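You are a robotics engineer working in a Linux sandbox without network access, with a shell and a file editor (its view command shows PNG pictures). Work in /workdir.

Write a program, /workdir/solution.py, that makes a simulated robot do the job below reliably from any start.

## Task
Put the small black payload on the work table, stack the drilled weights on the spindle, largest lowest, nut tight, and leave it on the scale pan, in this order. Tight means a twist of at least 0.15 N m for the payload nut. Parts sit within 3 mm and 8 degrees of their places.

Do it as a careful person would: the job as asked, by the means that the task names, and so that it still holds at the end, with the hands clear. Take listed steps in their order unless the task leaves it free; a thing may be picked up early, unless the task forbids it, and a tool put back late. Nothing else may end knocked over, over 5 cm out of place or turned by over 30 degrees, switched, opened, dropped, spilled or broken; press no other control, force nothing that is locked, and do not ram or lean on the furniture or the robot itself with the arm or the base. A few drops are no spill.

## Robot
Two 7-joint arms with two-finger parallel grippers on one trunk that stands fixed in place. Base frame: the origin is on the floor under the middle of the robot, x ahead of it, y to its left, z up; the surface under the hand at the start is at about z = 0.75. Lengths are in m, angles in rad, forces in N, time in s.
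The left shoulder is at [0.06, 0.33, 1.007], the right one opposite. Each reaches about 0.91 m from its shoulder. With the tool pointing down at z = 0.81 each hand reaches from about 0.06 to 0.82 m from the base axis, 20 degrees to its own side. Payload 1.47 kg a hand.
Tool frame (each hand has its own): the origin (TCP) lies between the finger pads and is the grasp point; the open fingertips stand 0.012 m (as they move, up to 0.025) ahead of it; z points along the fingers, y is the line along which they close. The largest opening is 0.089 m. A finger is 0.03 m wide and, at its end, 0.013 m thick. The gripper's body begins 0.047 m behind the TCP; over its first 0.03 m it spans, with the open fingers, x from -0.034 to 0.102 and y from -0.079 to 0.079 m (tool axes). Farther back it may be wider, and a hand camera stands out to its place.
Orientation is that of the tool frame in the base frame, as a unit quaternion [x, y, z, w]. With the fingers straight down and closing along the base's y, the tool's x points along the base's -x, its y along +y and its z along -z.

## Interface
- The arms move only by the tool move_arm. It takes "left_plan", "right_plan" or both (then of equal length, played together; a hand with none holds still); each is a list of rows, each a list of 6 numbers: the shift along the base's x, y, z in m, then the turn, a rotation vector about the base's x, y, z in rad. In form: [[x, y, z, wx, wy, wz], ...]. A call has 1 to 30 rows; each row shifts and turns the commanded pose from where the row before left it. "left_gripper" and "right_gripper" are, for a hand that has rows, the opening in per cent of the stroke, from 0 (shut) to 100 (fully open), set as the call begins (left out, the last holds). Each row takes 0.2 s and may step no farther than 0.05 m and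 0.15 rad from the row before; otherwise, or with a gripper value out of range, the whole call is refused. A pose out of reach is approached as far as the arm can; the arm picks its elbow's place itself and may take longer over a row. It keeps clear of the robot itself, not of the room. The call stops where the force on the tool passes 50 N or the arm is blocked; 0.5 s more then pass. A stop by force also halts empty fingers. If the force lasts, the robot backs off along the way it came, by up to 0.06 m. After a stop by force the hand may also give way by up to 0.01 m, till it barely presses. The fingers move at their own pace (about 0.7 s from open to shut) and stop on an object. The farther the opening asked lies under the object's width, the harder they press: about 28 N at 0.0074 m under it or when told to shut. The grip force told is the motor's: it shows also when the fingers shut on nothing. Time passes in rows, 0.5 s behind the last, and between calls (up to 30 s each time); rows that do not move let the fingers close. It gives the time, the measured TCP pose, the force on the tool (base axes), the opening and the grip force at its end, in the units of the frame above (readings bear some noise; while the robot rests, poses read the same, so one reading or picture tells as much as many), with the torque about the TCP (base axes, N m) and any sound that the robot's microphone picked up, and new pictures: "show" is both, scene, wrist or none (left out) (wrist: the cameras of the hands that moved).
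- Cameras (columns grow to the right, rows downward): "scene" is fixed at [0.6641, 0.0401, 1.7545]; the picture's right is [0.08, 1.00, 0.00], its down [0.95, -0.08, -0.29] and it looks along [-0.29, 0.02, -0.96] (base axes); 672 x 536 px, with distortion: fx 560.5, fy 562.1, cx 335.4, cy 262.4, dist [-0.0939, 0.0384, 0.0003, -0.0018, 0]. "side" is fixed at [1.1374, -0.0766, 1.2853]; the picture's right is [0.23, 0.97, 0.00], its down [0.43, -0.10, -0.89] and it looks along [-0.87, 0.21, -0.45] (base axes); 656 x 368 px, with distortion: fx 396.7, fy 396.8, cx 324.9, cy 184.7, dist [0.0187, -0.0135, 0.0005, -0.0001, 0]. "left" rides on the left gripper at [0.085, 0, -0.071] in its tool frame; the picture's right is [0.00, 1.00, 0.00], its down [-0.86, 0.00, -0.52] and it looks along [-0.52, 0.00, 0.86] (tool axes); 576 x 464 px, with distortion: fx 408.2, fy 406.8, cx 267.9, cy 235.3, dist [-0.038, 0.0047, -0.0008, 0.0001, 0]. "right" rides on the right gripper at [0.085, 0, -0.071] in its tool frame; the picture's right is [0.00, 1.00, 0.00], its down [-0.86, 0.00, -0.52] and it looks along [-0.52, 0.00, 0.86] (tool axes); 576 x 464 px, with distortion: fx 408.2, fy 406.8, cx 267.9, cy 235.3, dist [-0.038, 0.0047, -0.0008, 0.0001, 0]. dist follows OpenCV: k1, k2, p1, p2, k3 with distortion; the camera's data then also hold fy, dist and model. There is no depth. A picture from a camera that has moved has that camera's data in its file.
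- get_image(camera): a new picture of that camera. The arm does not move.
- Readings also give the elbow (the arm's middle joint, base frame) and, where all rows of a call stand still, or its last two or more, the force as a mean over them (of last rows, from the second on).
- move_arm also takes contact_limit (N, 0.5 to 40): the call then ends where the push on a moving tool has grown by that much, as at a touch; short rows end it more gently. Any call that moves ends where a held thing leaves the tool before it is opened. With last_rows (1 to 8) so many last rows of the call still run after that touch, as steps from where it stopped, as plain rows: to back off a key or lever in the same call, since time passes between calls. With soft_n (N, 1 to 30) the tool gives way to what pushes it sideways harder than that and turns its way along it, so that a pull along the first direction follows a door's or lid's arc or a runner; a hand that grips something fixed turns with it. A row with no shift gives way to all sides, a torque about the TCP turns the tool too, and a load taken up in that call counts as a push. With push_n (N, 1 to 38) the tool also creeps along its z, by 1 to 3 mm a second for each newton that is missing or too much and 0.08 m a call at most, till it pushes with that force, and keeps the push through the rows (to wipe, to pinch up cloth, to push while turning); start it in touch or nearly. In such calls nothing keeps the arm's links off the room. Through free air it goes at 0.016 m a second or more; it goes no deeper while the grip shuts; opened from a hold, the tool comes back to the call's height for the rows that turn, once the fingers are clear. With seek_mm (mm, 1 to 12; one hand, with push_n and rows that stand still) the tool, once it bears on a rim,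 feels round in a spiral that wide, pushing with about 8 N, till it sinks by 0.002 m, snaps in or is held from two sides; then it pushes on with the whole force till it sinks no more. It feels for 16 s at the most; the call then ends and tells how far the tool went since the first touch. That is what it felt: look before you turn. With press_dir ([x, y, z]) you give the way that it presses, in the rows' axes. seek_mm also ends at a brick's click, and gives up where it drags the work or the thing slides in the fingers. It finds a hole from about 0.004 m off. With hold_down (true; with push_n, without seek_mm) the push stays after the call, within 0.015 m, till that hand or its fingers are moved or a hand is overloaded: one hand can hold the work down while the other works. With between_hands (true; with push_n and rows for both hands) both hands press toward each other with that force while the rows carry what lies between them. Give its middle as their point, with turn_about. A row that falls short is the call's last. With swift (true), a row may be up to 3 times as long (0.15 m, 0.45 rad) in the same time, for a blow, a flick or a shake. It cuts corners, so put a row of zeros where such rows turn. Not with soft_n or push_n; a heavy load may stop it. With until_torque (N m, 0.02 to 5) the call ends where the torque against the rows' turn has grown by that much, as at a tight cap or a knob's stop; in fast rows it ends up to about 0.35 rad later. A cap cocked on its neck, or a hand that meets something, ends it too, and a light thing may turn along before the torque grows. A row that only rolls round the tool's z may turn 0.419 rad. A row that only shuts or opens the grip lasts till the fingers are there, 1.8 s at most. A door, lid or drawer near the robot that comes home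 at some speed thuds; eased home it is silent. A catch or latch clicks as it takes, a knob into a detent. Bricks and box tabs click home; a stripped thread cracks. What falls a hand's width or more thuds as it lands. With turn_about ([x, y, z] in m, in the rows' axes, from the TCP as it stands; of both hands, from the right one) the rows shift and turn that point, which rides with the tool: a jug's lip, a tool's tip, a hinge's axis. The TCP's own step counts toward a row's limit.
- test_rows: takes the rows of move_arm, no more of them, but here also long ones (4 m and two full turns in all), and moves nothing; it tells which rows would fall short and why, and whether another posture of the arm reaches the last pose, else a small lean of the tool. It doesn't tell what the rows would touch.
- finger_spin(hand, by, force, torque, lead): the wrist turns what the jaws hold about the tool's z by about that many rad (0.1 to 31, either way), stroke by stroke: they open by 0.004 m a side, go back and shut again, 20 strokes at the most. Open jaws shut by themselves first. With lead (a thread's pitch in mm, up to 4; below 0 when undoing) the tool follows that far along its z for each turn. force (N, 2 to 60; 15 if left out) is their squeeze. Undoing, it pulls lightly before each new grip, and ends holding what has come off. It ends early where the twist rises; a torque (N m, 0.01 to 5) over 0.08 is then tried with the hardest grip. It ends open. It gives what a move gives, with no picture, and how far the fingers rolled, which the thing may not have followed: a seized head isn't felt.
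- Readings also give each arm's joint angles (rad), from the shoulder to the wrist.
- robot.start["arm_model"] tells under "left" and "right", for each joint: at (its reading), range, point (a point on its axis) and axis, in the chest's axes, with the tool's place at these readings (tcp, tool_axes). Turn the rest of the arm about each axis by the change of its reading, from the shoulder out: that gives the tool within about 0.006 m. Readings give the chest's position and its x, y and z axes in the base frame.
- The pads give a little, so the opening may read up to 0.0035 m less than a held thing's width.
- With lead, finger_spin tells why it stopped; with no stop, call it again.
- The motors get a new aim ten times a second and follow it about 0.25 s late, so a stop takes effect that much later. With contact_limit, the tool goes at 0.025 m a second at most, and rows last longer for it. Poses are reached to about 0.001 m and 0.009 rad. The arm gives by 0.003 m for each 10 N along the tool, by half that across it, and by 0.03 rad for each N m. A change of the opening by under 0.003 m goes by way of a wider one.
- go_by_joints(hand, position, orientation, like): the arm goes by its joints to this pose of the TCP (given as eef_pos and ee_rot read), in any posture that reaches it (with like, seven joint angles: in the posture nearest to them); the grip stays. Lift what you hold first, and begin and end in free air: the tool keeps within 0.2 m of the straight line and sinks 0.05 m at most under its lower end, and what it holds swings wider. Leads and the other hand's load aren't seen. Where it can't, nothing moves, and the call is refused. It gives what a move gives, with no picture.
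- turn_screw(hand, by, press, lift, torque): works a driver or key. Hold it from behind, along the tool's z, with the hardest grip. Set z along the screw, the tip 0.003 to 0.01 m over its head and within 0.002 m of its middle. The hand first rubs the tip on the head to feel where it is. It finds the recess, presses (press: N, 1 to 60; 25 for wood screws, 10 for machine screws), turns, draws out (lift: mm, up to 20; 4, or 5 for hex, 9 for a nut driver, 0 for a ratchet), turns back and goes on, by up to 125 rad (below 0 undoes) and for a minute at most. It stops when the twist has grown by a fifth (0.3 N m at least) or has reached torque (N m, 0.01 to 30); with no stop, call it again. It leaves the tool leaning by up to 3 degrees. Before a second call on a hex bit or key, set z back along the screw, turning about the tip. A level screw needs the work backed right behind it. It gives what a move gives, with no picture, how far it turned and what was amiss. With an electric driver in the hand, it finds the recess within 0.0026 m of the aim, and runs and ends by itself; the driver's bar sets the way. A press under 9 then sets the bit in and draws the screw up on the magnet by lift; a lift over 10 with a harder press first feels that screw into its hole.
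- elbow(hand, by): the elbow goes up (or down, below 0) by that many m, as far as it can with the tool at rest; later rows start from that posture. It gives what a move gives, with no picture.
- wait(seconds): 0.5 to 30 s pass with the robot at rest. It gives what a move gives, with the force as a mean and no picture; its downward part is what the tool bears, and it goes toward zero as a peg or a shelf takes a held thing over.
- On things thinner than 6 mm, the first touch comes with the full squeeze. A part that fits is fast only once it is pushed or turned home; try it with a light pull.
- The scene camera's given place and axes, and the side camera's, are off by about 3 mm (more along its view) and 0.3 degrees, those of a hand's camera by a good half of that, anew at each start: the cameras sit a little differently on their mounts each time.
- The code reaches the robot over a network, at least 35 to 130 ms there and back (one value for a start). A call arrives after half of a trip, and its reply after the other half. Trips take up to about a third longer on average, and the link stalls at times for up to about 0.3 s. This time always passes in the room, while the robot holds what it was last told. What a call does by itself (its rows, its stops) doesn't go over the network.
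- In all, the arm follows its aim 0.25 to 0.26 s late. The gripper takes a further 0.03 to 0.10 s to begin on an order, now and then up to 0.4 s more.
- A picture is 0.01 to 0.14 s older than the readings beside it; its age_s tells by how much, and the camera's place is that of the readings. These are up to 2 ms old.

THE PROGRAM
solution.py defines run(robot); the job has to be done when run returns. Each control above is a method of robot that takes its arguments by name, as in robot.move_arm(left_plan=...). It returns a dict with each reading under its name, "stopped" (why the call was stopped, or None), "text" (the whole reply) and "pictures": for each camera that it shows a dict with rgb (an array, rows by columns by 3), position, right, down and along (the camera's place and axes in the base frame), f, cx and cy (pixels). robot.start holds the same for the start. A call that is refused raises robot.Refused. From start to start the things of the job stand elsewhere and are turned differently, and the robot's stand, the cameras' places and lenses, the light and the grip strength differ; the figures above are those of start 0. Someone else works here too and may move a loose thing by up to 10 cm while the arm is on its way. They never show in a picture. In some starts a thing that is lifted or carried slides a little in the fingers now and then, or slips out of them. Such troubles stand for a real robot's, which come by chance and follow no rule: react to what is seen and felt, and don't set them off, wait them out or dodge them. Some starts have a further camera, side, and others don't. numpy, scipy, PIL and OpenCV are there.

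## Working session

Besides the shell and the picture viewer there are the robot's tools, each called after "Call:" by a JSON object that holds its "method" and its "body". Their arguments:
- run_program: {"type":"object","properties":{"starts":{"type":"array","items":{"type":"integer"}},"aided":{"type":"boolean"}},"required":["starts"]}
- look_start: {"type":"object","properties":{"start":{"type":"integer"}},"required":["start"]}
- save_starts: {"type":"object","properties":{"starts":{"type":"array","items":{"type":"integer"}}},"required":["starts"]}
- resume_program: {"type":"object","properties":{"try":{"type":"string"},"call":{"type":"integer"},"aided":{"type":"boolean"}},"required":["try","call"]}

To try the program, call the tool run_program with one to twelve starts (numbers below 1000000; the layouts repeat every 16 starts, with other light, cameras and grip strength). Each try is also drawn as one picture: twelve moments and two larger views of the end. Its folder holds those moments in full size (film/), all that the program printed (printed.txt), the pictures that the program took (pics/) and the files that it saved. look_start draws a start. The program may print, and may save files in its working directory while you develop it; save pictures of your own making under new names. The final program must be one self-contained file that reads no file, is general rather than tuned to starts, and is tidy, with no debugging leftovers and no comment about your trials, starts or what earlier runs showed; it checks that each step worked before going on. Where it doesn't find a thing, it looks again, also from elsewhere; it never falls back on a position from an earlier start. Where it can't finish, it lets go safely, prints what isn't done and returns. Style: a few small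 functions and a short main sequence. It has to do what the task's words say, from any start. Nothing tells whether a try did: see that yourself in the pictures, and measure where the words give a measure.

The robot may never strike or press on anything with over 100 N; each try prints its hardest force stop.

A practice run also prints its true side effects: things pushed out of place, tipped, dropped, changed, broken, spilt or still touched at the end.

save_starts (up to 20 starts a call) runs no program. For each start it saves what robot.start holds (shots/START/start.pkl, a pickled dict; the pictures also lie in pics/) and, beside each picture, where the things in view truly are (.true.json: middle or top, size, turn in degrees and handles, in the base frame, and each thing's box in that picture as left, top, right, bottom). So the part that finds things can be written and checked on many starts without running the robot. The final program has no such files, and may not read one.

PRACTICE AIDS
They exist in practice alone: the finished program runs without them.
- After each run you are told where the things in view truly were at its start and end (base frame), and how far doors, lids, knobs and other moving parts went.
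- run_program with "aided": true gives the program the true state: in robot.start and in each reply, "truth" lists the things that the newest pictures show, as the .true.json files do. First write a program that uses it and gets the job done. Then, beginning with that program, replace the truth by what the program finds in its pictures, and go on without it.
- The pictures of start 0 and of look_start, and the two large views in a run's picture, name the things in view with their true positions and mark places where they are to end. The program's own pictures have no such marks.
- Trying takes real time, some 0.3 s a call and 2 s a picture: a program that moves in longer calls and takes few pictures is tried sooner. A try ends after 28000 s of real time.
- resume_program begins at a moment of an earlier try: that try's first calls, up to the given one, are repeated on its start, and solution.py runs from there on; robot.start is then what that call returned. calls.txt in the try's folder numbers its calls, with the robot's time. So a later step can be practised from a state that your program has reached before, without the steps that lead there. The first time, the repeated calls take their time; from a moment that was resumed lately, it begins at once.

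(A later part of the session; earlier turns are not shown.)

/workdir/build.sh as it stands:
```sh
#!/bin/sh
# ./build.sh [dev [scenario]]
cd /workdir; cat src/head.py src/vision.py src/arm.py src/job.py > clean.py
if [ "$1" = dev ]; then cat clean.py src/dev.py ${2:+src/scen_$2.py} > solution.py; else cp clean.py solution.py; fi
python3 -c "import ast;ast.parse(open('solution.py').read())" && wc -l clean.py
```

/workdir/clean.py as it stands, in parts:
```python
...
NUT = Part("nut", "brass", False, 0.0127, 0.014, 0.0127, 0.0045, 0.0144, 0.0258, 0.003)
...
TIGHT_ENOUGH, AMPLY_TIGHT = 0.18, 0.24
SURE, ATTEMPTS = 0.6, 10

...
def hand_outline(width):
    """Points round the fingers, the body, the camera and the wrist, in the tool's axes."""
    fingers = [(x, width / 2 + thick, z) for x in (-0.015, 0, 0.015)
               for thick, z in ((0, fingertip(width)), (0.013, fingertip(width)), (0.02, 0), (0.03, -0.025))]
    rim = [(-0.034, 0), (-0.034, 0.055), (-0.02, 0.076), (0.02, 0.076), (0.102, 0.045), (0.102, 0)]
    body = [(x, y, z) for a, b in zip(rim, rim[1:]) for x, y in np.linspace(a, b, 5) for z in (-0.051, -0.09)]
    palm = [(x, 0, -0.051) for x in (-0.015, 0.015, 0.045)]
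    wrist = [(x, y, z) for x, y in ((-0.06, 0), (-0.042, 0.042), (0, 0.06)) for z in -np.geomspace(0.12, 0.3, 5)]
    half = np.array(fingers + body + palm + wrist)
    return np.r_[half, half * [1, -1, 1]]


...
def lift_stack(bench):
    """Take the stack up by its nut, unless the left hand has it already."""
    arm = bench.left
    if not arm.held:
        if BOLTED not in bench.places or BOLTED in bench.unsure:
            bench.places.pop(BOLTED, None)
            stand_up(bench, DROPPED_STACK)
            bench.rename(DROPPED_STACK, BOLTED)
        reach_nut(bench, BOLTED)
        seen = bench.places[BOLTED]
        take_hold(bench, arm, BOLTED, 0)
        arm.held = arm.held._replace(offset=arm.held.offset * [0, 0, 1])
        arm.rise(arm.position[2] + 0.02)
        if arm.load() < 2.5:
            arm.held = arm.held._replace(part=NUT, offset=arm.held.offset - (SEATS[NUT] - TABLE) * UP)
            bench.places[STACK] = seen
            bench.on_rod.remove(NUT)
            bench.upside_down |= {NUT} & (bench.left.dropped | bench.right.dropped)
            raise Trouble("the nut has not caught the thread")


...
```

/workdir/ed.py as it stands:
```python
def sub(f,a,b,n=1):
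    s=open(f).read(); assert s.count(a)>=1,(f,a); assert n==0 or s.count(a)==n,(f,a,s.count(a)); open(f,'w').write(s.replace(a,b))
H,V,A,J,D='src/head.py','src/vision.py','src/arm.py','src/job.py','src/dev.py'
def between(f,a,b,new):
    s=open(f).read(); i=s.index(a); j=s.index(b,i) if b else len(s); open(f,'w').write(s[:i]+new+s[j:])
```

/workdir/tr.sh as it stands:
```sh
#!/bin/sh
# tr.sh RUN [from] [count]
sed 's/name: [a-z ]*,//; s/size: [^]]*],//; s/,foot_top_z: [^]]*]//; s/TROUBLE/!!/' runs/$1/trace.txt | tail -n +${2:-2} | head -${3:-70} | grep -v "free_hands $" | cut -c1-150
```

Call:
{"method": "run_program", "body": {"starts": [93,92,96,99], "aided": true}}

```text
start 93: the program ran to its end; ended at 984 s after 409 calls; force stops 0; side effects: none; picture: runs/042_start93/film.png
truly, at the start (base frame, m): small black payload middle [0.595, 0.263, 0.875], turned 14.0 degrees; work table top [0.757, -0.15, 0.75], turned 0.0 degrees; scale pan top [0.599, 0.268, 0.857], turned 6.0 degrees; payload spindle middle [0.461, 0.004, 0.785], turned 167.0 degrees; large drilled weight middle [0.592, 0.021, 0.76], turned -156.0 degrees; medium drilled weight middle [0.319, -0.03, 0.758], turned -174.0 degrees; small drilled weight middle [0.726, -0.041, 0.756], turned -65.0 degrees; payload nut middle [0.75, 0.135, 0.757], turned 66.0 degrees; two kilo iron weight middle [0.485, 0.25, 0.879], turned 42.0 degrees; steel scale pan middle [0.543, 0.262, 0.851], turned 6.0 degrees; scale power switch middle [0.43, 0.213, 0.805], turned to 12.0 degrees (shut -12.0, open 12.0); bench scale middle [0.546, 0.236, 0.802], turned 6.0 degrees; one kilo iron weight middle [0.4, -0.136, 0.773], turned 4.0 degrees; zero key middle [0.601, 0.137, 0.821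], slid to -0.0 (shut 0.0, open 0.001); tare key middle [0.619, 0.139, 0.821], slid to -0.0 (shut 0.0, open 0.001); five hundred gram iron weight middle [0.496, -0.128, 0.769], turned -6.0 degrees
truly, at the end (base frame, m): small black payload middle [0.743, 0.267, 0.768], turned 14.0 degrees; work table top [0.757, -0.15, 0.75], turned 0.0 degrees; scale pan top [0.599, 0.268, 0.857], turned 6.0 degrees; payload spindle middle [0.596, 0.262, 0.892], turned -143.0 degrees; large drilled weight middle [0.597, 0.262, 0.877], turned 33.0 degrees; medium drilled weight middle [0.596, 0.262, 0.896], turned -83.0 degrees; small drilled weight middle [0.597, 0.262, 0.911], turned -86.0 degrees; payload nut middle [0.596, 0.262, 0.924], turned 90.0 degrees; lid middle [0.37, -0.485, 0.96], turned -55.0 degrees; water bottle middle [0.37, -0.485, 0.856], turned -55.0 degrees; two kilo iron weight middle [0.485, 0.25, 0.879], turned 42.0 degrees; unit key middle [0.637, 0.141, 0.821], slid to -0.0 (shut 0.0, open 0.001); tare key middle [0.619, 0.139, 0.821], slid to -0.0 (shut 0.0, open 0.001); zero key middle [0.601, 0.137, 0.821], slid to -0.0 (shut 0.0, open 0.001); steel scale pan middle [0.543, 0.262, 0.851], turned 6.0 degrees; ballast tub middle [0.478, -0.462, 0.793], turned 28.0 degrees
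truly, parts that move: scale power switch turns from -12 (shut) to 12 (open) degrees: 12 at the start, 12 to 12 on the way, 12 at the end; zero key slides from 0 (shut) to 1 (open) mm: -0 at the start, -0 to -0 on the way, -0 at the end; tare key slides from 0 (shut) to 1 (open) mm: -0 at the start, -0 to -0 on the way, -0 at the end; unit key slides from 0 (shut) to 1 (open) mm: -0 at the start, -0 to -0 on the way, -0 at the end; pieces key slides from 0 (shut) to 1 (open) mm: -0 at the start, -0 to -0 on the way, -0 at the end; cal key slides from 0 (shut) to 1 (open) mm: -0 at the start, -0 to -0 on the way, -0 at the end; memory plus key slides from 0 (shut) to 1 (open) mm: -0 at the start, -0 to -0 on the way, -0 at the end; weight case lid turns from 0 (shut) to 105 (open) degrees: -0 at the start, -0 to -0 on the way, -0 at the end
Could not put the large weight on the spindle: the fingers missed the large weight.
Could not put the large weight on the spindle: scenario.
Could not put the large weight on the spindle: the hole of the large weight cannot be made out.
Could not put the medium weight on the spindle: scenario.
Could not put the medium weight on the spindle: the hole of the medium weight cannot be made out.
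Could not put the medium weight on the spindle: the medium weight slipped out of the fingers.
Could not put the small weight on the spindle: scenario.
Could not put the nut on the spindle: scenario.
The nut is tight: 0.26 N m.
Done.

start 92: the program ran to its end; ended at 1277 s after 518 calls; force stops 0; side effects: none; picture: runs/042_start92/film.png
truly, at the start (base frame, m): small black payload middle [0.508, 0.263, 0.875], turned 7.0 degrees; work table top [0.657, -0.15, 0.75], turned 0.0 degrees; scale pan top [0.511, 0.267, 0.857], turned -1.0 degrees; payload spindle middle [0.27, 0.14, 0.785], turned -157.0 degrees; large drilled weight middle [0.463, 0.019, 0.76], turned 59.0 degrees; medium drilled weight middle [0.681, 0.003, 0.758], turned -166.0 degrees; small drilled weight middle [0.281, -0.03, 0.756], turned -173.0 degrees; payload nut middle [0.592, 0.011, 0.757], turned 19.0 degrees; two kilo iron weight middle [0.396, 0.263, 0.879], turned 35.0 degrees; five hundred gram iron weight middle [0.396, -0.128, 0.769], turned -6.0 degrees; one kilo iron weight middle [0.3, -0.136, 0.773], turned 4.0 degrees; steel scale pan middle [0.455, 0.268, 0.851], turned -1.0 degrees; wooden weight tray middle [0.39, -0.135, 0.758], turned 0.0 degrees; two hundred gram iron weight middle [0.468, -0.16, 0.766], turned 10.0 degrees; hundred gram iron weight middle [0.468, -0.106, 0.764], turned -12.0 degrees; lab beaker middle [0.418, -0.312, 0.797], turned 65.0 degrees
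truly, at the end (base frame, m): small black payload middle [0.662, 0.26, 0.768], turned 7.0 degrees; scale pan top [0.511, 0.267, 0.857], turned -1.0 degrees; payload spindle middle [0.513, 0.265, 0.892], turned -104.0 degrees; large drilled weight middle [0.512, 0.265, 0.877], turned -150.0 degrees; medium drilled weight middle [0.512, 0.265, 0.896], turned -110.0 degrees; small drilled weight middle [0.512, 0.265, 0.911], turned -13.0 degrees; payload nut middle [0.513, 0.265, 0.924], turned -6.0 degrees; lid middle [0.27, -0.485, 0.96], turned -55.0 degrees; water bottle middle [0.27, -0.485, 0.856], turned -55.0 degrees; ballast tub middle [0.378, -0.462, 0.793], turned 28.0 degrees; jar lid middle [0.585, -0.415, 0.834], turned -35.0 degrees; lab beaker middle [0.418, -0.312, 0.797], turned 65.0 degrees; unit key middle [0.533, 0.136, 0.821], slid to -0.0 (shut 0.0, open 0.001); tare key middle [0.515, 0.136, 0.821], slid to -0.0 (shut 0.0, open 0.001)
truly, parts that move: scale power switch turns from -12 (shut) to 12 (open) degrees: 12 at the start, 12 to 12 on the way, 12 at the end; zero key slides from 0 (shut) to 1 (open) mm: -0 at the start, -0 to -0 on the way, -0 at the end; tare key slides from 0 (shut) to 1 (open) mm: -0 at the start, -0 to -0 on the way, -0 at the end; unit key slides from 0 (shut) to 1 (open) mm: -0 at the start, -0 to -0 on the way, -0 at the end; pieces key slides from 0 (shut) to 1 (open) mm: -0 at the start, -0 to -0 on the way, -0 at the end; memory plus key slides from 0 (shut) to 1 (open) mm: -0 at the start, -0 to -0 on the way, -0 at the end; cal key slides from 0 (shut) to 1 (open) mm: -0 at the start, -0 to -0 on the way, -0 at the end; weight case lid turns from 0 (shut) to 105 (open) degrees: -0 at the start, -0 to -0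 on the way, -0 at the end
Could not put the large weight on the spindle: scenario.
Could not put the large weight on the spindle: the hand touched something on its way to the large weight.
Could not put the large weight on the spindle: the large weight slipped out of the fingers.
Could not put the large weight on the spindle: the hand touched something on its way to the large weight.
Could not put the large weight on the spindle: the large weight slipped out of the fingers.
Could not put the large weight on the spindle: the spindle is not where it was seen.
Could not put the medium weight on the spindle: the medium weight slipped out of the fingers.
Could not put the medium weight on the spindle: the medium weight slipped out of the fingers.
Could not put the medium weight on the spindle: scenario.
Could not put the small weight on the spindle: scenario.
Could not put the nut on the spindle: scenario.
The nut is tight: 0.25 N m.
Done.

start 96: the program ran to its end; ended at 1609 s after 701 calls; force stops 0; side effects: none; picture: runs/042_start96/film.png
truly, at the start (base frame, m): small black payload middle [0.493, 0.222, 0.875], turned 9.0 degrees; work table top [0.657, -0.15, 0.75], turned 0.0 degrees; scale pan top [0.496, 0.227, 0.857], turned 1.0 degrees; payload spindle middle [0.253, 0.024, 0.785], turned -87.0 degrees; large drilled weight middle [0.364, -0.011, 0.76], turned -25.0 degrees; medium drilled weight middle [0.614, 0.081, 0.758], turned 144.0 degrees; small drilled weight middle [0.477, 0.005, 0.756], turned -152.0 degrees; payload nut middle [0.619, -0.069, 0.757], turned 48.0 degrees; two kilo iron weight middle [0.382, 0.218, 0.879], turned 37.0 degrees; steel scale pan middle [0.44, 0.226, 0.851], turned 1.0 degrees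; scale power switch middle [0.324, 0.187, 0.805], turned to 12.0 degrees (shut -12.0, open 12.0); five hundred gram iron weight middle [0.396, -0.128, 0.769], turned -6.0 degrees; zero key middle [0.488, 0.096, 0.821], slid to -0.0 (shut 0.0, open 0.001); one kilo iron weight middle [0.3, -0.136, 0.773], turned 4.0 degrees; pieces key middle [0.483, 0.081, 0.809], slid to -0.0 (shut 0.0, open 0.001); bench scale middle [0.441, 0.199, 0.802], turned 1.0 degrees
truly, at the end (base frame, m): small black payload middle [0.628, 0.223, 0.768], turned 147.0 degrees; scale pan top [0.496, 0.227, 0.857], turned 1.0 degrees; payload spindle middle [0.501, 0.223, 0.892], turned -100.0 degrees; large drilled weight middle [0.501, 0.222, 0.877], turned 114.0 degrees; medium drilled weight middle [0.501, 0.223, 0.896], turned 119.0 degrees; small drilled weight middle [0.501, 0.223, 0.911], turned 28.0 degrees; payload nut middle [0.501, 0.223, 0.924], turned 175.0 degrees; lid middle [0.27, -0.485, 0.96], turned -55.0 degrees; water bottle middle [0.27, -0.485, 0.856], turned -55.0 degrees; ballast tub middle [0.378, -0.462, 0.793], turned 28.0 degrees; jar lid middle [0.585, -0.415, 0.834], turned -35.0 degrees; lab beaker middle [0.418, -0.312, 0.797], turned 65.0 degrees; unit key middle [0.524, 0.097, 0.821], slid to -0.0 (shut 0.0, open 0.001)
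truly, parts that move: scale power switch turns from -12 (shut) to 12 (open) degrees: 12 at the start, 12 to 12 on the way, 12 at the end; zero key slides from 0 (shut) to 1 (open) mm: -0 at the start, -0 to -0 on the way, -0 at the end; pieces key slides from 0 (shut) to 1 (open) mm: -0 at the start, -0 to -0 on the way, -0 at the end; tare key slides from 0 (shut) to 1 (open) mm: -0 at the start, -0 to -0 on the way, -0 at the end; unit key slides from 0 (shut) to 1 (open) mm: -0 at the start, -0 to -0 on the way, -0 at the end; memory plus key slides from 0 (shut) to 1 (open) mm: -0 at the start, -0 to -0 on the way, -0 at the end; cal key slides from 0 (shut) to 1 (open) mm: -0 at the start, -0 to -0 on the way, -0 at the end; weight case lid turns from 0 (shut) to 105 (open) degrees: -0 at the start, -0 to -0 on the way, -0 at the end
Could not put the payload on the table: the payload touched something while it was carried.
Could not put the large weight on the spindle: scenario.
Could not put the large weight on the spindle: the hole of the large weight cannot be made out.
Could not put the medium weight on the spindle: scenario.
Could not put the small weight on the spindle: scenario.
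Could not put the small weight on the spindle: the small weight slipped out of the fingers.
Could not put the small weight on the spindle: the small weight does not stand where it was put.
Could not put the nut on the spindle: scenario.
Could not put the nut on the spindle: the nut slipped out of the fingers.
Could not put the nut on the spindle: the hole of the nut cannot be made out.
Could not put the nut on the spindle: the nut slipped out of the fingers.
Could not tighten the nut: the nut has not caught the thread.
The nut is tight: 0.25 N m.
Done.

start 99: the program ran to its end; ended at 968 s after 428 calls; force stops 0; side effects: none; picture: runs/042_start99/film.png
truly, at the start (base frame, m): small black payload middle [0.512, 0.266, 0.875], turned 9.0 degrees; work table top [0.707, -0.15, 0.75], turned 0.0 degrees; scale pan top [0.516, 0.271, 0.857], turned 1.0 degrees; payload spindle middle [0.376, -0.003, 0.785], turned -121.0 degrees; large drilled weight middle [0.289, 0.192, 0.76], turned -21.0 degrees; medium drilled weight middle [0.538, 0.043, 0.758], turned -12.0 degrees; small drilled weight middle [0.684, 0.056, 0.756], turned 106.0 degrees; payload nut middle [0.672, -0.08, 0.757], turned 146.0 degrees; two kilo iron weight middle [0.401, 0.262, 0.879], turned 37.0 degrees; steel scale pan middle [0.46, 0.27, 0.851], turned 1.0 degrees; scale power switch middle [0.343, 0.231, 0.805], turned to 12.0 degrees (shut -12.0, open 12.0); bench scale middle [0.46, 0.243, 0.802], turned 1.0 degrees; zero key middle [0.507, 0.14, 0.821], slid to -0.0 (shut 0.0, open 0.001); tare key middle [0.524, 0.14, 0.821], slid to -0.0 (shut 0.0, open 0.001); unit key middle [0.542, 0.14, 0.821], slid to -0.0 (shut 0.0, open 0.001); pieces key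 middle [0.502, 0.125, 0.809], slid to -0.0 (shut 0.0, open 0.001)
truly, at the end (base frame, m): small black payload middle [0.653, 0.268, 0.768], turned 9.0 degrees; scale pan top [0.516, 0.271, 0.857], turned 1.0 degrees; payload spindle middle [0.516, 0.263, 0.892], turned -62.0 degrees; large drilled weight middle [0.515, 0.263, 0.877], turned 37.0 degrees; medium drilled weight middle [0.515, 0.263, 0.896], turned 18.0 degrees; small drilled weight middle [0.516, 0.263, 0.911], turned -88.0 degrees; payload nut middle [0.516, 0.263, 0.924], turned 170.0 degrees; lid middle [0.32, -0.485, 0.96], turned -55.0 degrees; water bottle middle [0.32, -0.485, 0.856], turned -55.0 degrees; ballast tub middle [0.428, -0.462, 0.793], turned 28.0 degrees; unit key middle [0.542, 0.14, 0.821], slid to -0.0 (shut 0.0, open 0.001); tare key middle [0.524, 0.14, 0.821], slid to -0.0 (shut 0.0, open 0.001); lab beaker middle [0.468, -0.312, 0.797], turned 65.0 degrees; zero key middle [0.507, 0.14, 0.821], slid to -0.0 (shut 0.0, open 0.001)
truly, parts that move: scale power switch turns from -12 (shut) to 12 (open) degrees: 12 at the start, 12 to 12 on the way, 12 at the end; zero key slides from 0 (shut) to 1 (open) mm: -0 at the start, -0 to -0 on the way, -0 at the end; tare key slides from 0 (shut) to 1 (open) mm: -0 at the start, -0 to -0 on the way, -0 at the end; unit key slides from 0 (shut) to 1 (open) mm: -0 at the start, -0 to -0 on the way, -0 at the end; pieces key slides from 0 (shut) to 1 (open) mm: -0 at the start, -0 to -0 on the way, -0 at the end; memory plus key slides from 0 (shut) to 1 (open) mm: -0 at the start, -0 to -0 on the way, -0 at the end; cal key slides from 0 (shut) to 1 (open) mm: -0 at the start, -0 to -0 on the way, -0 at the end; weight case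 lid turns from 0 (shut) to 105 (open) degrees: -0 at the start, -0 to -0 on the way, -0 at the end
Could not put the large weight on the spindle: scenario.
Could not put the medium weight on the spindle: the fingers missed the medium weight.
Could not put the medium weight on the spindle: scenario.
Could not put the small weight on the spindle: scenario.
Could not put the small weight on the spindle: the hole of the small weight cannot be made out.
Could not put the nut on the spindle: scenario.
Could not put the nut on the spindle: the hole of the nut cannot be made out.
The nut is tight: 0.23 N m.
Done.
```

```bash
cd /workdir; ./tr.sh 042_start92 8 75 | cut -c1-125 | grep -v "route\|sight_rod (\|calib"
```

```text
28 t74 approach (spi,l,([0.271,0.139,0.82 ]),yaw,180,tilt,0,room,24.3,([0.8,-1.4],0.0,0),lean,0,(0.87))
31 t85 take_hold (spi,[0.3,0.3,69.4],5.4,,([0.8,-1.4],0.0,0))
   skim 128 lift 16 left 1
39 t100 put_on_table [0.335 0.028 0.939]
67 t148 approach (lar,r,([0.463,0.019,0.776]),yaw,359,tilt,0,room,8.0,([0.5,-0.1],0.0,0),lean,0,(0.92))
71 t162 take_hold (lar,[-0.5,-0.0,25.6],46.0,,([-0.1,-0.2],0.0,0))
   skim 64 lift 45 left 64
==== FELL large weight [0.368,0.062,0.76] 0 [0.336,0.028,0.785]
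94 t217 approach (lar,l,([0.367,0.068,0.776]),yaw,98,tilt,0,room,-8.0,([0.1,0.1],0.0,0),lean,0,(0.94))
96 t231 slip_on !! the hand touched something on its way to the large weight
101 t238 approach (spi,l,([0.336,0.028,0.82 ]),yaw,105,tilt,0,room,55.7,([-0.9,-0.3],0.0,0),lean,0,(0.9))
104 t252 take_hold (spi,[0.1,0.6,70.4],5.4,,([-0.9,-0.3],0.0,0))
   skim 100 lift 29 left 1
112 t267 put_on_table [ 0.433 -0.003  0.94 ]
115 t272 approach (lar,l,([0.369,0.056,0.776]),yaw,98,tilt,0,room,8.0,([0.1,-0.7],0.0,0),lean,0,(0.95))
119 t289 take_hold (lar,[-7.9,0.1,25.2],46.0,,([-0.4,1.5],0.0,0))
   skim 0 lift 0 left 94
  ! 121 move_arm stopped in row 4 (left hand): the held thing left the tool; the commanded pose is now the measured one []
121 t292 slip_on !! the large weight slipped out of the fingers
137 t335 approach (lar,l,([0.362,0.058,0.779]),yaw,39,tilt,-16,room,4.0,([-0.4,0.3],0.0,0),lean,0,(0.98))
139 t347 slip_on !! the hand touched something on its way to the large weight
144 t355 approach (lar,l,([0.367,0.062,0.776]),yaw,84,tilt,0,room,8.0,([-0.4,-0.2],0.0,0),lean,0,(0.98))
148 t371 take_hold (lar,[-0.2,0.1,24.9],51.0,loose,([-0.4,-0.2],0.0,0))
   skim 0 lift 0 left 19
  ! 150 move_arm stopped in row 2 (left hand): the held thing left the tool; the commanded pose is now the measured one []
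150 t374 put_on_table !! the large weight slipped out of the fingers
150 t374 slip_on !! the large weight slipped out of the fingers
166 t417 approach (lar,l,([0.36 ,0.052,0.781]),yaw,230,tilt,32,room,8.9,([-0.0,-0.8],0.0,0),lean,0,(0.87))
170 t434 take_hold (lar,[-6.6,-0.0,32.9],51.5,loose,([-0.0,-0.8],0.0,0))
   skim 0 lift 0 left 19
177 t449 put_on_table [0.352 0.036 0.94 ]
180 t457 approach (lar,l,([0.353,0.037,0.78 ]),yaw,220,tilt,24,room,-8.0,([-0.2,0.1],0.0,0),lean,0,(0.89))
184 t473 take_hold (lar,[-3.9,0.4,32.4],46.3,,([0.1,-0.4],0.0,0))
   skim 0 lift 0 left 86
189 t478 sight_rod !! the spindle is not where it was seen
189 t478 slip_on !! the spindle is not where it was seen
   skim 31 lift 16 left 1
196 t494 put_on_table [ 0.377 -0.022  0.94 ]
199 t508 approach (lar,l,([ 0.376,-0.012, 0.776]),yaw,340,tilt,0,room,14.4,([0.1,0.3],0.0,0),lean,0,(0.91))
203 t524 take_hold (lar,[-2.2,-0.1,24.7],45.8,,([1.6,-0.3],0.0,0))
   skim 64 lift 15 left 64
212 t541 enters (True,[0.2,0.4,-59.6],61.0)
214 t544 slip_on 
217 t554 approach (med,l,([0.678,0.002,0.779]),yaw,194,tilt,8,room,55.8,([-0.0,-0.1],0.0,0),lean,0,(0.84))
221 t568 take_hold (med,[-2.2,0.2,28.3],34.3,,([-1.7,-0.9],0.0,0))
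  ! 222 move_arm stopped in row 2 (left hand): the held thing left the tool; the commanded pose is now the measured one []
238 t620 approach (med,l,([0.685,0.002,0.779]),yaw,134,tilt,8,room,51.7,([-0.3,-0.1],0.0,0),lean,0,(0.99))
242 t636 take_hold (med,[-1.0,0.1,28.7],34.0,,([-0.7,1.0],0.0,0))
  ! 243 move_arm stopped in row 2 (left hand): the held thing left the tool; the commanded pose is now the measured one []
260 t690 approach (med,r,([ 0.69 ,-0.01 , 0.779]),yaw,260,tilt,8,room,51.8,([0.0,-0.2],0.0,0),lean,0,(0.8))
264 t705 take_hold (med,[-0.9,0.1,27.6],33.6,,([0.1,0.3],0.0,0))
   skim 110 lift 31 left 78
==== FELL medium weight [0.491,-0.034,0.758] 0 [0.503,0.009,0.785]
```

```bash
cd /workdir; ./tr.sh 042_start96 1 14 | cut -c1-125; grep -n -B5 -A1 "slip_on TROUBLE.*\(slipped\|stand where\)" runs/042_start96/trace.txt runs/042_start93/trace.txt -h | cut -c1-135
```

```text
12 t21 look_around ({spi: ([0.251,0.024],0.98),lar: ([0.362,-0.009],0.97),med: ([0.618,0.083],0.88),sma: ([0.476,0.007],0.94)
15 t36 approach (pay,l,([0.498,0.223,0.883]),yaw,189,tilt,0,room,40.8,([5.4,1.4],0.0,0),lean,0,(1.12))
18 t45 take_hold (pay,[-0.7,0.6,26.3],46.3,,([5.4,1.4],0.0,0))
23 t53 put_on_table !! the payload touched something while it was carried
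23 t53 clear_pan !! the payload touched something while it was carried
39 t81 approach (pay,l,([0.483,0.22 ,0.883]),yaw,7,tilt,0,room,24.3,([-5.3,-0.7],0.0,0),lean,0,(1.17))
42 t92 take_hold (pay,[-0.0,-0.7,26.7],46.3,,([-5.3,-0.7],0.0,0))
   skim 0 lift 0 left 149
   route [[0.63,0.22]] foot z 0.942 cpu 6.2
49 t114 put_on_table [0.631 0.22  0.94 ]
49 t114 clear_pan 
60 t132 calibrate (left,[0.7,3.6,-3.3,-0.9,0.7,-1.8],([-0.5,-0.1],))
75 t155 calibrate (right,[0.5,0.1,0.5,0.3,1.9,2.1],([-0.2,0.2],))
58-223 t514 free_hands 
59-237 t563 approach (sma,l,([0.248,0.065,0.778]),yaw,269,tilt,0,room,2.9,([0.0,-0.4],0.0,0),lean,0,(0.73))
60-241 t580 take_hold (sma,[-0.8,0.8,27.6],27.0,,([0.9,-0.9],0.0,0))
61-   skim 0 lift 0 left 41
62-   route [[0.25,0.02]] foot z 0.85 cpu 0.0
63:243 t583 slip_on TROUBLE the small weight slipped out of the fingers
64-245 t585 free_hands 
65-259 t633 approach (sma,l,([0.227,0.038,0.781]),yaw,146,tilt,-16,room,0.3,([0.8,7.7],8.0,83),lean,82,(0.65))
66-263 t649 take_hold (sma,[-5.2,-12.6,33.9],13.2,loose,([0.8,7.7],8.0,83))
67-   skim 0 lift 0 left 73
68-   route [[0.25,0.11]] foot z 0.877 cpu 1.9
69-270 t665 put_on_table TROUBLE the small weight does not stand where it was put
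70:270 t665 slip_on TROUBLE the small weight does not stand where it was put
71-271 t668 free_hands 
--
89-334 t812 free_hands 
90-347 t840 approach (nut,l,([0.244,0.055,0.778]),yaw,285,tilt,0,room,5.7,([0.2,-0.7],0.0,0),lean,0,(0.79))
91-351 t851 take_hold (nut,[-6.0,0.4,27.8],25.5,,([0.6,-0.3],0.0,1))
92-   skim 0 lift 0 left 39
93-   route [[0.26,0.02]] foot z 0.85 cpu 0.0
94:353 t853 slip_on TROUBLE the nut slipped out of the fingers
95-355 t856 free_hands 
--
102-380 t911 free_hands 
103-383 t916 approach (nut,l,([ 0.344,-0.005, 0.778]),yaw,75,tilt,0,room,13.8,([-0.0,0.7],0.0,0),lean,0,(0.87))
104-387 t928 take_hold (nut,[-0.3,0.2,28.3],26.1,,([-0.4,0.8],0.0,0))
105-   skim 0 lift 0 left 87
106-   route [[0.26,0.01]] foot z 0.85 cpu 0.0
107:389 t930 slip_on TROUBLE the nut slipped out of the fingers
108-391 t932 free_hands 
--
45-161 t400 free_hands 
46-164 t408 approach (med,l,([0.544,0.036,0.777]),yaw,107,tilt,0,room,12.1,([0.4,0.2],0.0,0),lean,0,(0.97))
47-168 t424 take_hold (med,[0.9,0.1,27.6],34.2,,([0.4,-0.4],0.0,0))
48-   skim 0 lift 0 left 89
49-   route [[0.46,0.0]] foot z 0.85 cpu 0.0
50:170 t426 slip_on TROUBLE the medium weight slipped out of the fingers
51-172 t429 free_hands 
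```

```bash
cd /workdir; cat > e2.py <<'E'
from ed import *
sub(H,'SURE, ATTEMPTS = 0.6, 10','SURE, ATTEMPTS = 0.6, 15')
sub(J,'bench.on_rod.remove(NUT)','bench.on_rod.discard(NUT)')
sub(A,'"""Points round the fingers, the body, the camera and the wrist, in the tool\'s axes."""','"""Points round the fingers, the palm, the body, the camera and the wrist, in the tool\'s axes."""')
E
python3 e2.py; ./build.sh; cp -r src src_v9; awk 'length>120{print FILENAME": "FNR": "length}' solution.py; python3 -m pyflakes solution.py 2>&1 | head; grep -n "#" solution.py; grep -n "open(\|pickle\|truth\|sleep" solution.py; cmp solution.py clean.py && echo same
```

```text
1175 clean.py
python3.13: No module named pyflakes
17:# A part's outline has `radius` (half the width across flats) at `height`, and `low_radius` at `low`.
18:# `top` is the height of its middle: the hole's mouth, the rod's tip or the screw's head.
19:# The fingertips grip it `grip_height` over its foot.
34:# Where a toppled stack shows each colour: mm along it from the large weight's base, to either side, and up.
same
```

Call:
{"method": "run_program", "body": {"starts": [102,103,105,107,108,109,110,111,112,113,114,115], "aided": false}}

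```text
start 102: the program ran to its end; ended at 709 s after 330 calls; force stops 0; side effects: none; picture: runs/043_start102/film.png
truly, at the start (base frame, m): small black payload middle [0.555, 0.187, 0.875], turned 14.0 degrees; scale pan top [0.559, 0.191, 0.857], turned 6.0 degrees; payload spindle middle [0.486, -0.041, 0.785], turned -158.0 degrees; large drilled weight middle [0.383, -0.067, 0.76], turned 19.0 degrees; medium drilled weight middle [0.675, 0.019, 0.758], turned 76.0 degrees; small drilled weight middle [0.3, -0.064, 0.756], turned -168.0 degrees; payload nut middle [0.557, -0.056, 0.757], turned 70.0 degrees; two kilo iron weight middle [0.445, 0.174, 0.879], turned 42.0 degrees; steel scale pan middle [0.503, 0.186, 0.851], turned 6.0 degrees; one kilo iron weight middle [0.35, -0.186, 0.773], turned 4.0 degrees; scale power switch middle [0.389, 0.138, 0.805], turned to 12.0 degrees (shut -12.0, open 12.0); five hundred gram iron weight middle [0.446, -0.178, 0.769], turned -6.0 degrees; wooden weight tray middle [0.44, -0.185, 0.758], turned 0.0 degrees; hundred gram iron weight middle [0.518, -0.156, 0.764], turned -12.0 degrees; bench scale middle [0.506, 0.159, 0.802], turned 6.0 degrees; two hundred gram iron weight middle [0.518, -0.21, 0.766], turned 10.0 degrees
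truly, at the end (base frame, m): small black payload middle [0.699, 0.162, 0.768], turned 14.0 degrees; work table top [0.707, -0.2, 0.75], turned 0.0 degrees; scale pan top [0.559, 0.191, 0.857], turned 6.0 degrees; payload spindle middle [0.56, 0.189, 0.892], turned -122.0 degrees; large drilled weight middle [0.56, 0.188, 0.877], turned 125.0 degrees; medium drilled weight middle [0.56, 0.188, 0.896], turned 29.0 degrees; small drilled weight middle [0.559, 0.188, 0.911], turned 60.0 degrees; payload nut middle [0.56, 0.189, 0.924], turned 77.0 degrees; lid middle [0.32, -0.535, 0.96], turned -55.0 degrees; water bottle middle [0.32, -0.535, 0.856], turned -55.0 degrees; two kilo iron weight middle [0.445, 0.174, 0.879], turned 42.0 degrees; steel scale pan middle [0.503, 0.186, 0.851], turned 6.0 degrees; ballast tub middle [0.428, -0.512, 0.793], turned 28.0 degrees; unit key middle [0.596, 0.064, 0.821], slid to -0.0 (shut 0.0, open 0.001); lab beaker middle [0.468, -0.362, 0.797], turned 65.0 degrees; tare key middle [0.578, 0.062, 0.821], slid to -0.0 (shut 0.0, open 0.001)
truly, parts that move: scale power switch turns from -12 (shut) to 12 (open) degrees: 12 at the start, 12 to 12 on the way, 12 at the end; zero key slides from 0 (shut) to 1 (open) mm: -0 at the start, -0 to -0 on the way, -0 at the end; tare key slides from 0 (shut) to 1 (open) mm: -0 at the start, -0 to -0 on the way, -0 at the end; pieces key slides from 0 (shut) to 1 (open) mm: -0 at the start, -0 to -0 on the way, -0 at the end; unit key slides from 0 (shut) to 1 (open) mm: -0 at the start, -0 to -0 on the way, -0 at the end; memory plus key slides from 0 (shut) to 1 (open) mm: -0 at the start, -0 to -0 on the way, -0 at the end; cal key slides from 0 (shut) to 1 (open) mm: -0 at the start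, -0 to -0 on the way, -0 at the end; weight case lid turns from 0 (shut) to 105 (open) degrees: -0 at the start, -0 to -0 on the way, -0 at the end
Could not put the large weight on the spindle: the large weight slipped out of the fingers.
Could not put the medium weight on the spindle: the medium weight slipped out of the fingers.
The nut is tight: 0.24 N m.
Done.

start 103: the program ran to its end; ended at 603 s after 272 calls; force stops 0; side effects: none; picture: runs/043_start103/film.png
truly, at the start (base frame, m): small black payload middle [0.54, 0.173, 0.875], turned 8.0 degrees; work table top [0.707, -0.2, 0.75], turned 0.0 degrees; scale pan top [0.544, 0.177, 0.857], turned 0.0 degrees; payload spindle middle [0.298, -0.07, 0.785], turned -159.0 degrees; large drilled weight middle [0.313, 0.016, 0.76], turned 124.0 degrees; medium drilled weight middle [0.293, 0.119, 0.758], turned -103.0 degrees; small drilled weight middle [0.684, 0.15, 0.756], turned -129.0 degrees; payload nut middle [0.483, -0.037, 0.757], turned -160.0 degrees; two kilo iron weight middle [0.429, 0.171, 0.879], turned 36.0 degrees; steel scale pan middle [0.488, 0.177, 0.851], turned 0.0 degrees; scale power switch middle [0.37, 0.141, 0.805], turned to 12.0 degrees (shut -12.0, open 12.0); bench scale middle [0.488, 0.151, 0.802], turned 0.0 degrees; zero key middle [0.532, 0.047, 0.821], slid to -0.0 (shut 0.0, open 0.001); tare key middle [0.55, 0.047, 0.821], slid to -0.0 (shut 0.0, open 0.001); unit key middle [0.568, 0.047, 0.821], slid to -0.0 (shut 0.0, open 0.001); pieces key middle [0.527, 0.032, 0.809], slid to -0.0 (shut 0.0, open 0.001)
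truly, at the end (base frame, m): small black payload middle [0.679, 0.26, 0.768], turned 8.0 degrees; work table top [0.707, -0.2, 0.75], turned 0.0 degrees; scale pan top [0.544, 0.177, 0.857], turned 0.0 degrees; payload spindle middle [0.54, 0.172, 0.892], turned -88.0 degrees; large drilled weight middle [0.541, 0.171, 0.877], turned -168.0 degrees; medium drilled weight middle [0.54, 0.172, 0.896], turned -32.0 degrees; small drilled weight middle [0.541, 0.172, 0.911], turned -146.0 degrees; payload nut middle [0.54, 0.172, 0.924], turned -127.0 degrees; lid middle [0.32, -0.535, 0.96], turned -55.0 degrees; water bottle middle [0.32, -0.535, 0.856], turned -55.0 degrees; steel scale pan middle [0.488, 0.177, 0.851], turned 0.0 degrees; ballast tub middle [0.428, -0.512, 0.793], turned 28.0 degrees; two kilo iron weight middle [0.429, 0.171, 0.879], turned 36.0 degrees; lab beaker middle [0.468, -0.362, 0.797], turned 65.0 degrees; unit key middle [0.568, 0.047, 0.821], slid to -0.0 (shut 0.0, open 0.001); steel weighing bowl middle [0.35, -0.35, 0.774], turned 0.0 degrees
truly, parts that move: scale power switch turns from -12 (shut) to 12 (open) degrees: 12 at the start, 12 to 12 on the way, 12 at the end; zero key slides from 0 (shut) to 1 (open) mm: -0 at the start, -0 to -0 on the way, -0 at the end; tare key slides from 0 (shut) to 1 (open) mm: -0 at the start, -0 to -0 on the way, -0 at the end; unit key slides from 0 (shut) to 1 (open) mm: -0 at the start, -0 to -0 on the way, -0 at the end; pieces key slides from 0 (shut) to 1 (open) mm: -0 at the start, -0 to -0 on the way, -0 at the end; memory plus key slides from 0 (shut) to 1 (open) mm: -0 at the start, -0 to -0 on the way, -0 at the end; cal key slides from 0 (shut) to 1 (open) mm: -0 at the start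, -0 to -0 on the way, -0 at the end; weight case lid turns from 0 (shut) to 105 (open) degrees: -0 at the start, -0 to -0 on the way, -0 at the end
Could not put the large weight on the spindle: the large weight slipped out of the fingers.
Could not put the large weight on the spindle: the fingers missed the large weight.
The nut is tight: 0.26 N m.
Done.

start 105: the program ran to its end; ended at 598 s after 281 calls; force stops 0; side effects: none; picture: runs/043_start105/film.png
truly, at the start (base frame, m): small black payload middle [0.625, 0.194, 0.875], turned -9.0 degrees; work table top [0.707, -0.2, 0.75], turned 0.0 degrees; scale pan top [0.63, 0.197, 0.857], turned -17.0 degrees; payload spindle middle [0.332, 0.033, 0.785], turned -41.0 degrees; large drilled weight middle [0.384, -0.064, 0.76], turned 60.0 degrees; medium drilled weight middle [0.49, -0.039, 0.758], turned -80.0 degrees; small drilled weight middle [0.565, -0.042, 0.756], turned -20.0 degrees; payload nut middle [0.663, -0.09, 0.757], turned 139.0 degrees; two kilo iron weight middle [0.518, 0.225, 0.879], turned 19.0 degrees; scale power switch middle [0.453, 0.214, 0.805], turned to 12.0 degrees (shut -12.0, open 12.0); steel scale pan middle [0.576, 0.213, 0.851], turned -17.0 degrees; zero key middle [0.58, 0.076, 0.821], slid to -0.0 (shut 0.0, open 0.001); one kilo iron weight middle [0.35, -0.186, 0.773], turned 4.0 degrees; pieces key middle [0.571, 0.063, 0.809], slid to -0.0 (shut 0.0, open 0.001); tare key middle [0.597, 0.07, 0.821], slid to -0.0 (shut 0.0, open 0.001); bench scale middle [0.568, 0.188, 0.802], turned -17.0 degrees
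truly, at the end (base frame, m): small black payload middle [0.394, 0.257, 0.768], turned 131.0 degrees; scale pan top [0.63, 0.197, 0.857], turned -17.0 degrees; payload spindle middle [0.62, 0.191, 0.892], turned -114.0 degrees; large drilled weight middle [0.62, 0.19, 0.877], turned 26.0 degrees; medium drilled weight middle [0.62, 0.191, 0.896], turned -154.0 degrees; small drilled weight middle [0.619, 0.191, 0.911], turned -136.0 degrees; payload nut middle [0.62, 0.191, 0.924], turned 40.0 degrees; lid middle [0.32, -0.535, 0.96], turned -55.0 degrees; water bottle middle [0.32, -0.535, 0.856], turned -55.0 degrees; two kilo iron weight middle [0.518, 0.225, 0.879], turned 19.0 degrees; steel scale pan middle [0.576, 0.213, 0.851], turned -17.0 degrees; ballast tub middle [0.428, -0.512, 0.793], turned 28.0 degrees; unit key middle [0.614, 0.065, 0.821], slid to -0.0 (shut 0.0, open 0.001); tare key middle [0.597, 0.07, 0.821], slid to -0.0 (shut 0.0, open 0.001); lab beaker middle [0.468, -0.362, 0.797], turned 65.0 degrees; zero key middle [0.58, 0.076, 0.821], slid to -0.0 (shut 0.0, open 0.001)
truly, parts that move: scale power switch turns from -12 (shut) to 12 (open) degrees: 12 at the start, 12 to 12 on the way, 12 at the end; zero key slides from 0 (shut) to 1 (open) mm: -0 at the start, -0 to -0 on the way, -0 at the end; pieces key slides from 0 (shut) to 1 (open) mm: -0 at the start, -0 to -0 on the way, -0 at the end; tare key slides from 0 (shut) to 1 (open) mm: -0 at the start, -0 to -0 on the way, -0 at the end; unit key slides from 0 (shut) to 1 (open) mm: -0 at the start, -0 to -0 on the way, -0 at the end; memory plus key slides from 0 (shut) to 1 (open) mm: -0 at the start, -0 to -0 on the way, -0 at the end; cal key slides from 0 (shut) to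 1 (open) mm: -0 at the start, -0 to -0 on the way, -0 at the end; weight case lid turns from 0 (shut) to 105 (open) degrees: -0 at the start, -0 to -0 on the way, -0 at the end
Could not put the nut on the spindle: the fingers missed the nut.
The nut is tight: 0.25 N m.
Done.

start 107: the program ran to its end; ended at 609 s after 313 calls; force stops 0; side effects: none; picture: runs/043_start107/film.png
truly, at the start (base frame, m): small black payload middle [0.49, 0.223, 0.875], turned 8.0 degrees; work table top [0.657, -0.15, 0.75], turned 0.0 degrees; scale pan top [0.494, 0.227, 0.857], turned 0.0 degrees; payload spindle middle [0.259, 0.174, 0.785], turned -114.0 degrees; large drilled weight middle [0.348, 0.01, 0.76], turned -94.0 degrees; medium drilled weight middle [0.248, 0.005, 0.758], turned 103.0 degrees; small drilled weight middle [0.62, 0.133, 0.756], turned -175.0 degrees; payload nut middle [0.604, -0.051, 0.757], turned 99.0 degrees; two kilo iron weight middle [0.379, 0.221, 0.879], turned 36.0 degrees; steel scale pan middle [0.438, 0.227, 0.851], turned 0.0 degrees; scale power switch middle [0.32, 0.191, 0.805], turned to 12.0 degrees (shut -12.0, open 12.0); bench scale middle [0.438, 0.201, 0.802], turned 0.0 degrees; zero key middle [0.482, 0.097, 0.821], slid to -0.0 (shut 0.0, open 0.001); tare key middle [0.5, 0.097, 0.821], slid to -0.0 (shut 0.0, open 0.001); five hundred gram iron weight middle [0.396, -0.128, 0.769], turned -6.0 degrees; pieces key middle [0.477, 0.082, 0.809], slid to -0.0 (shut 0.0, open 0.001)
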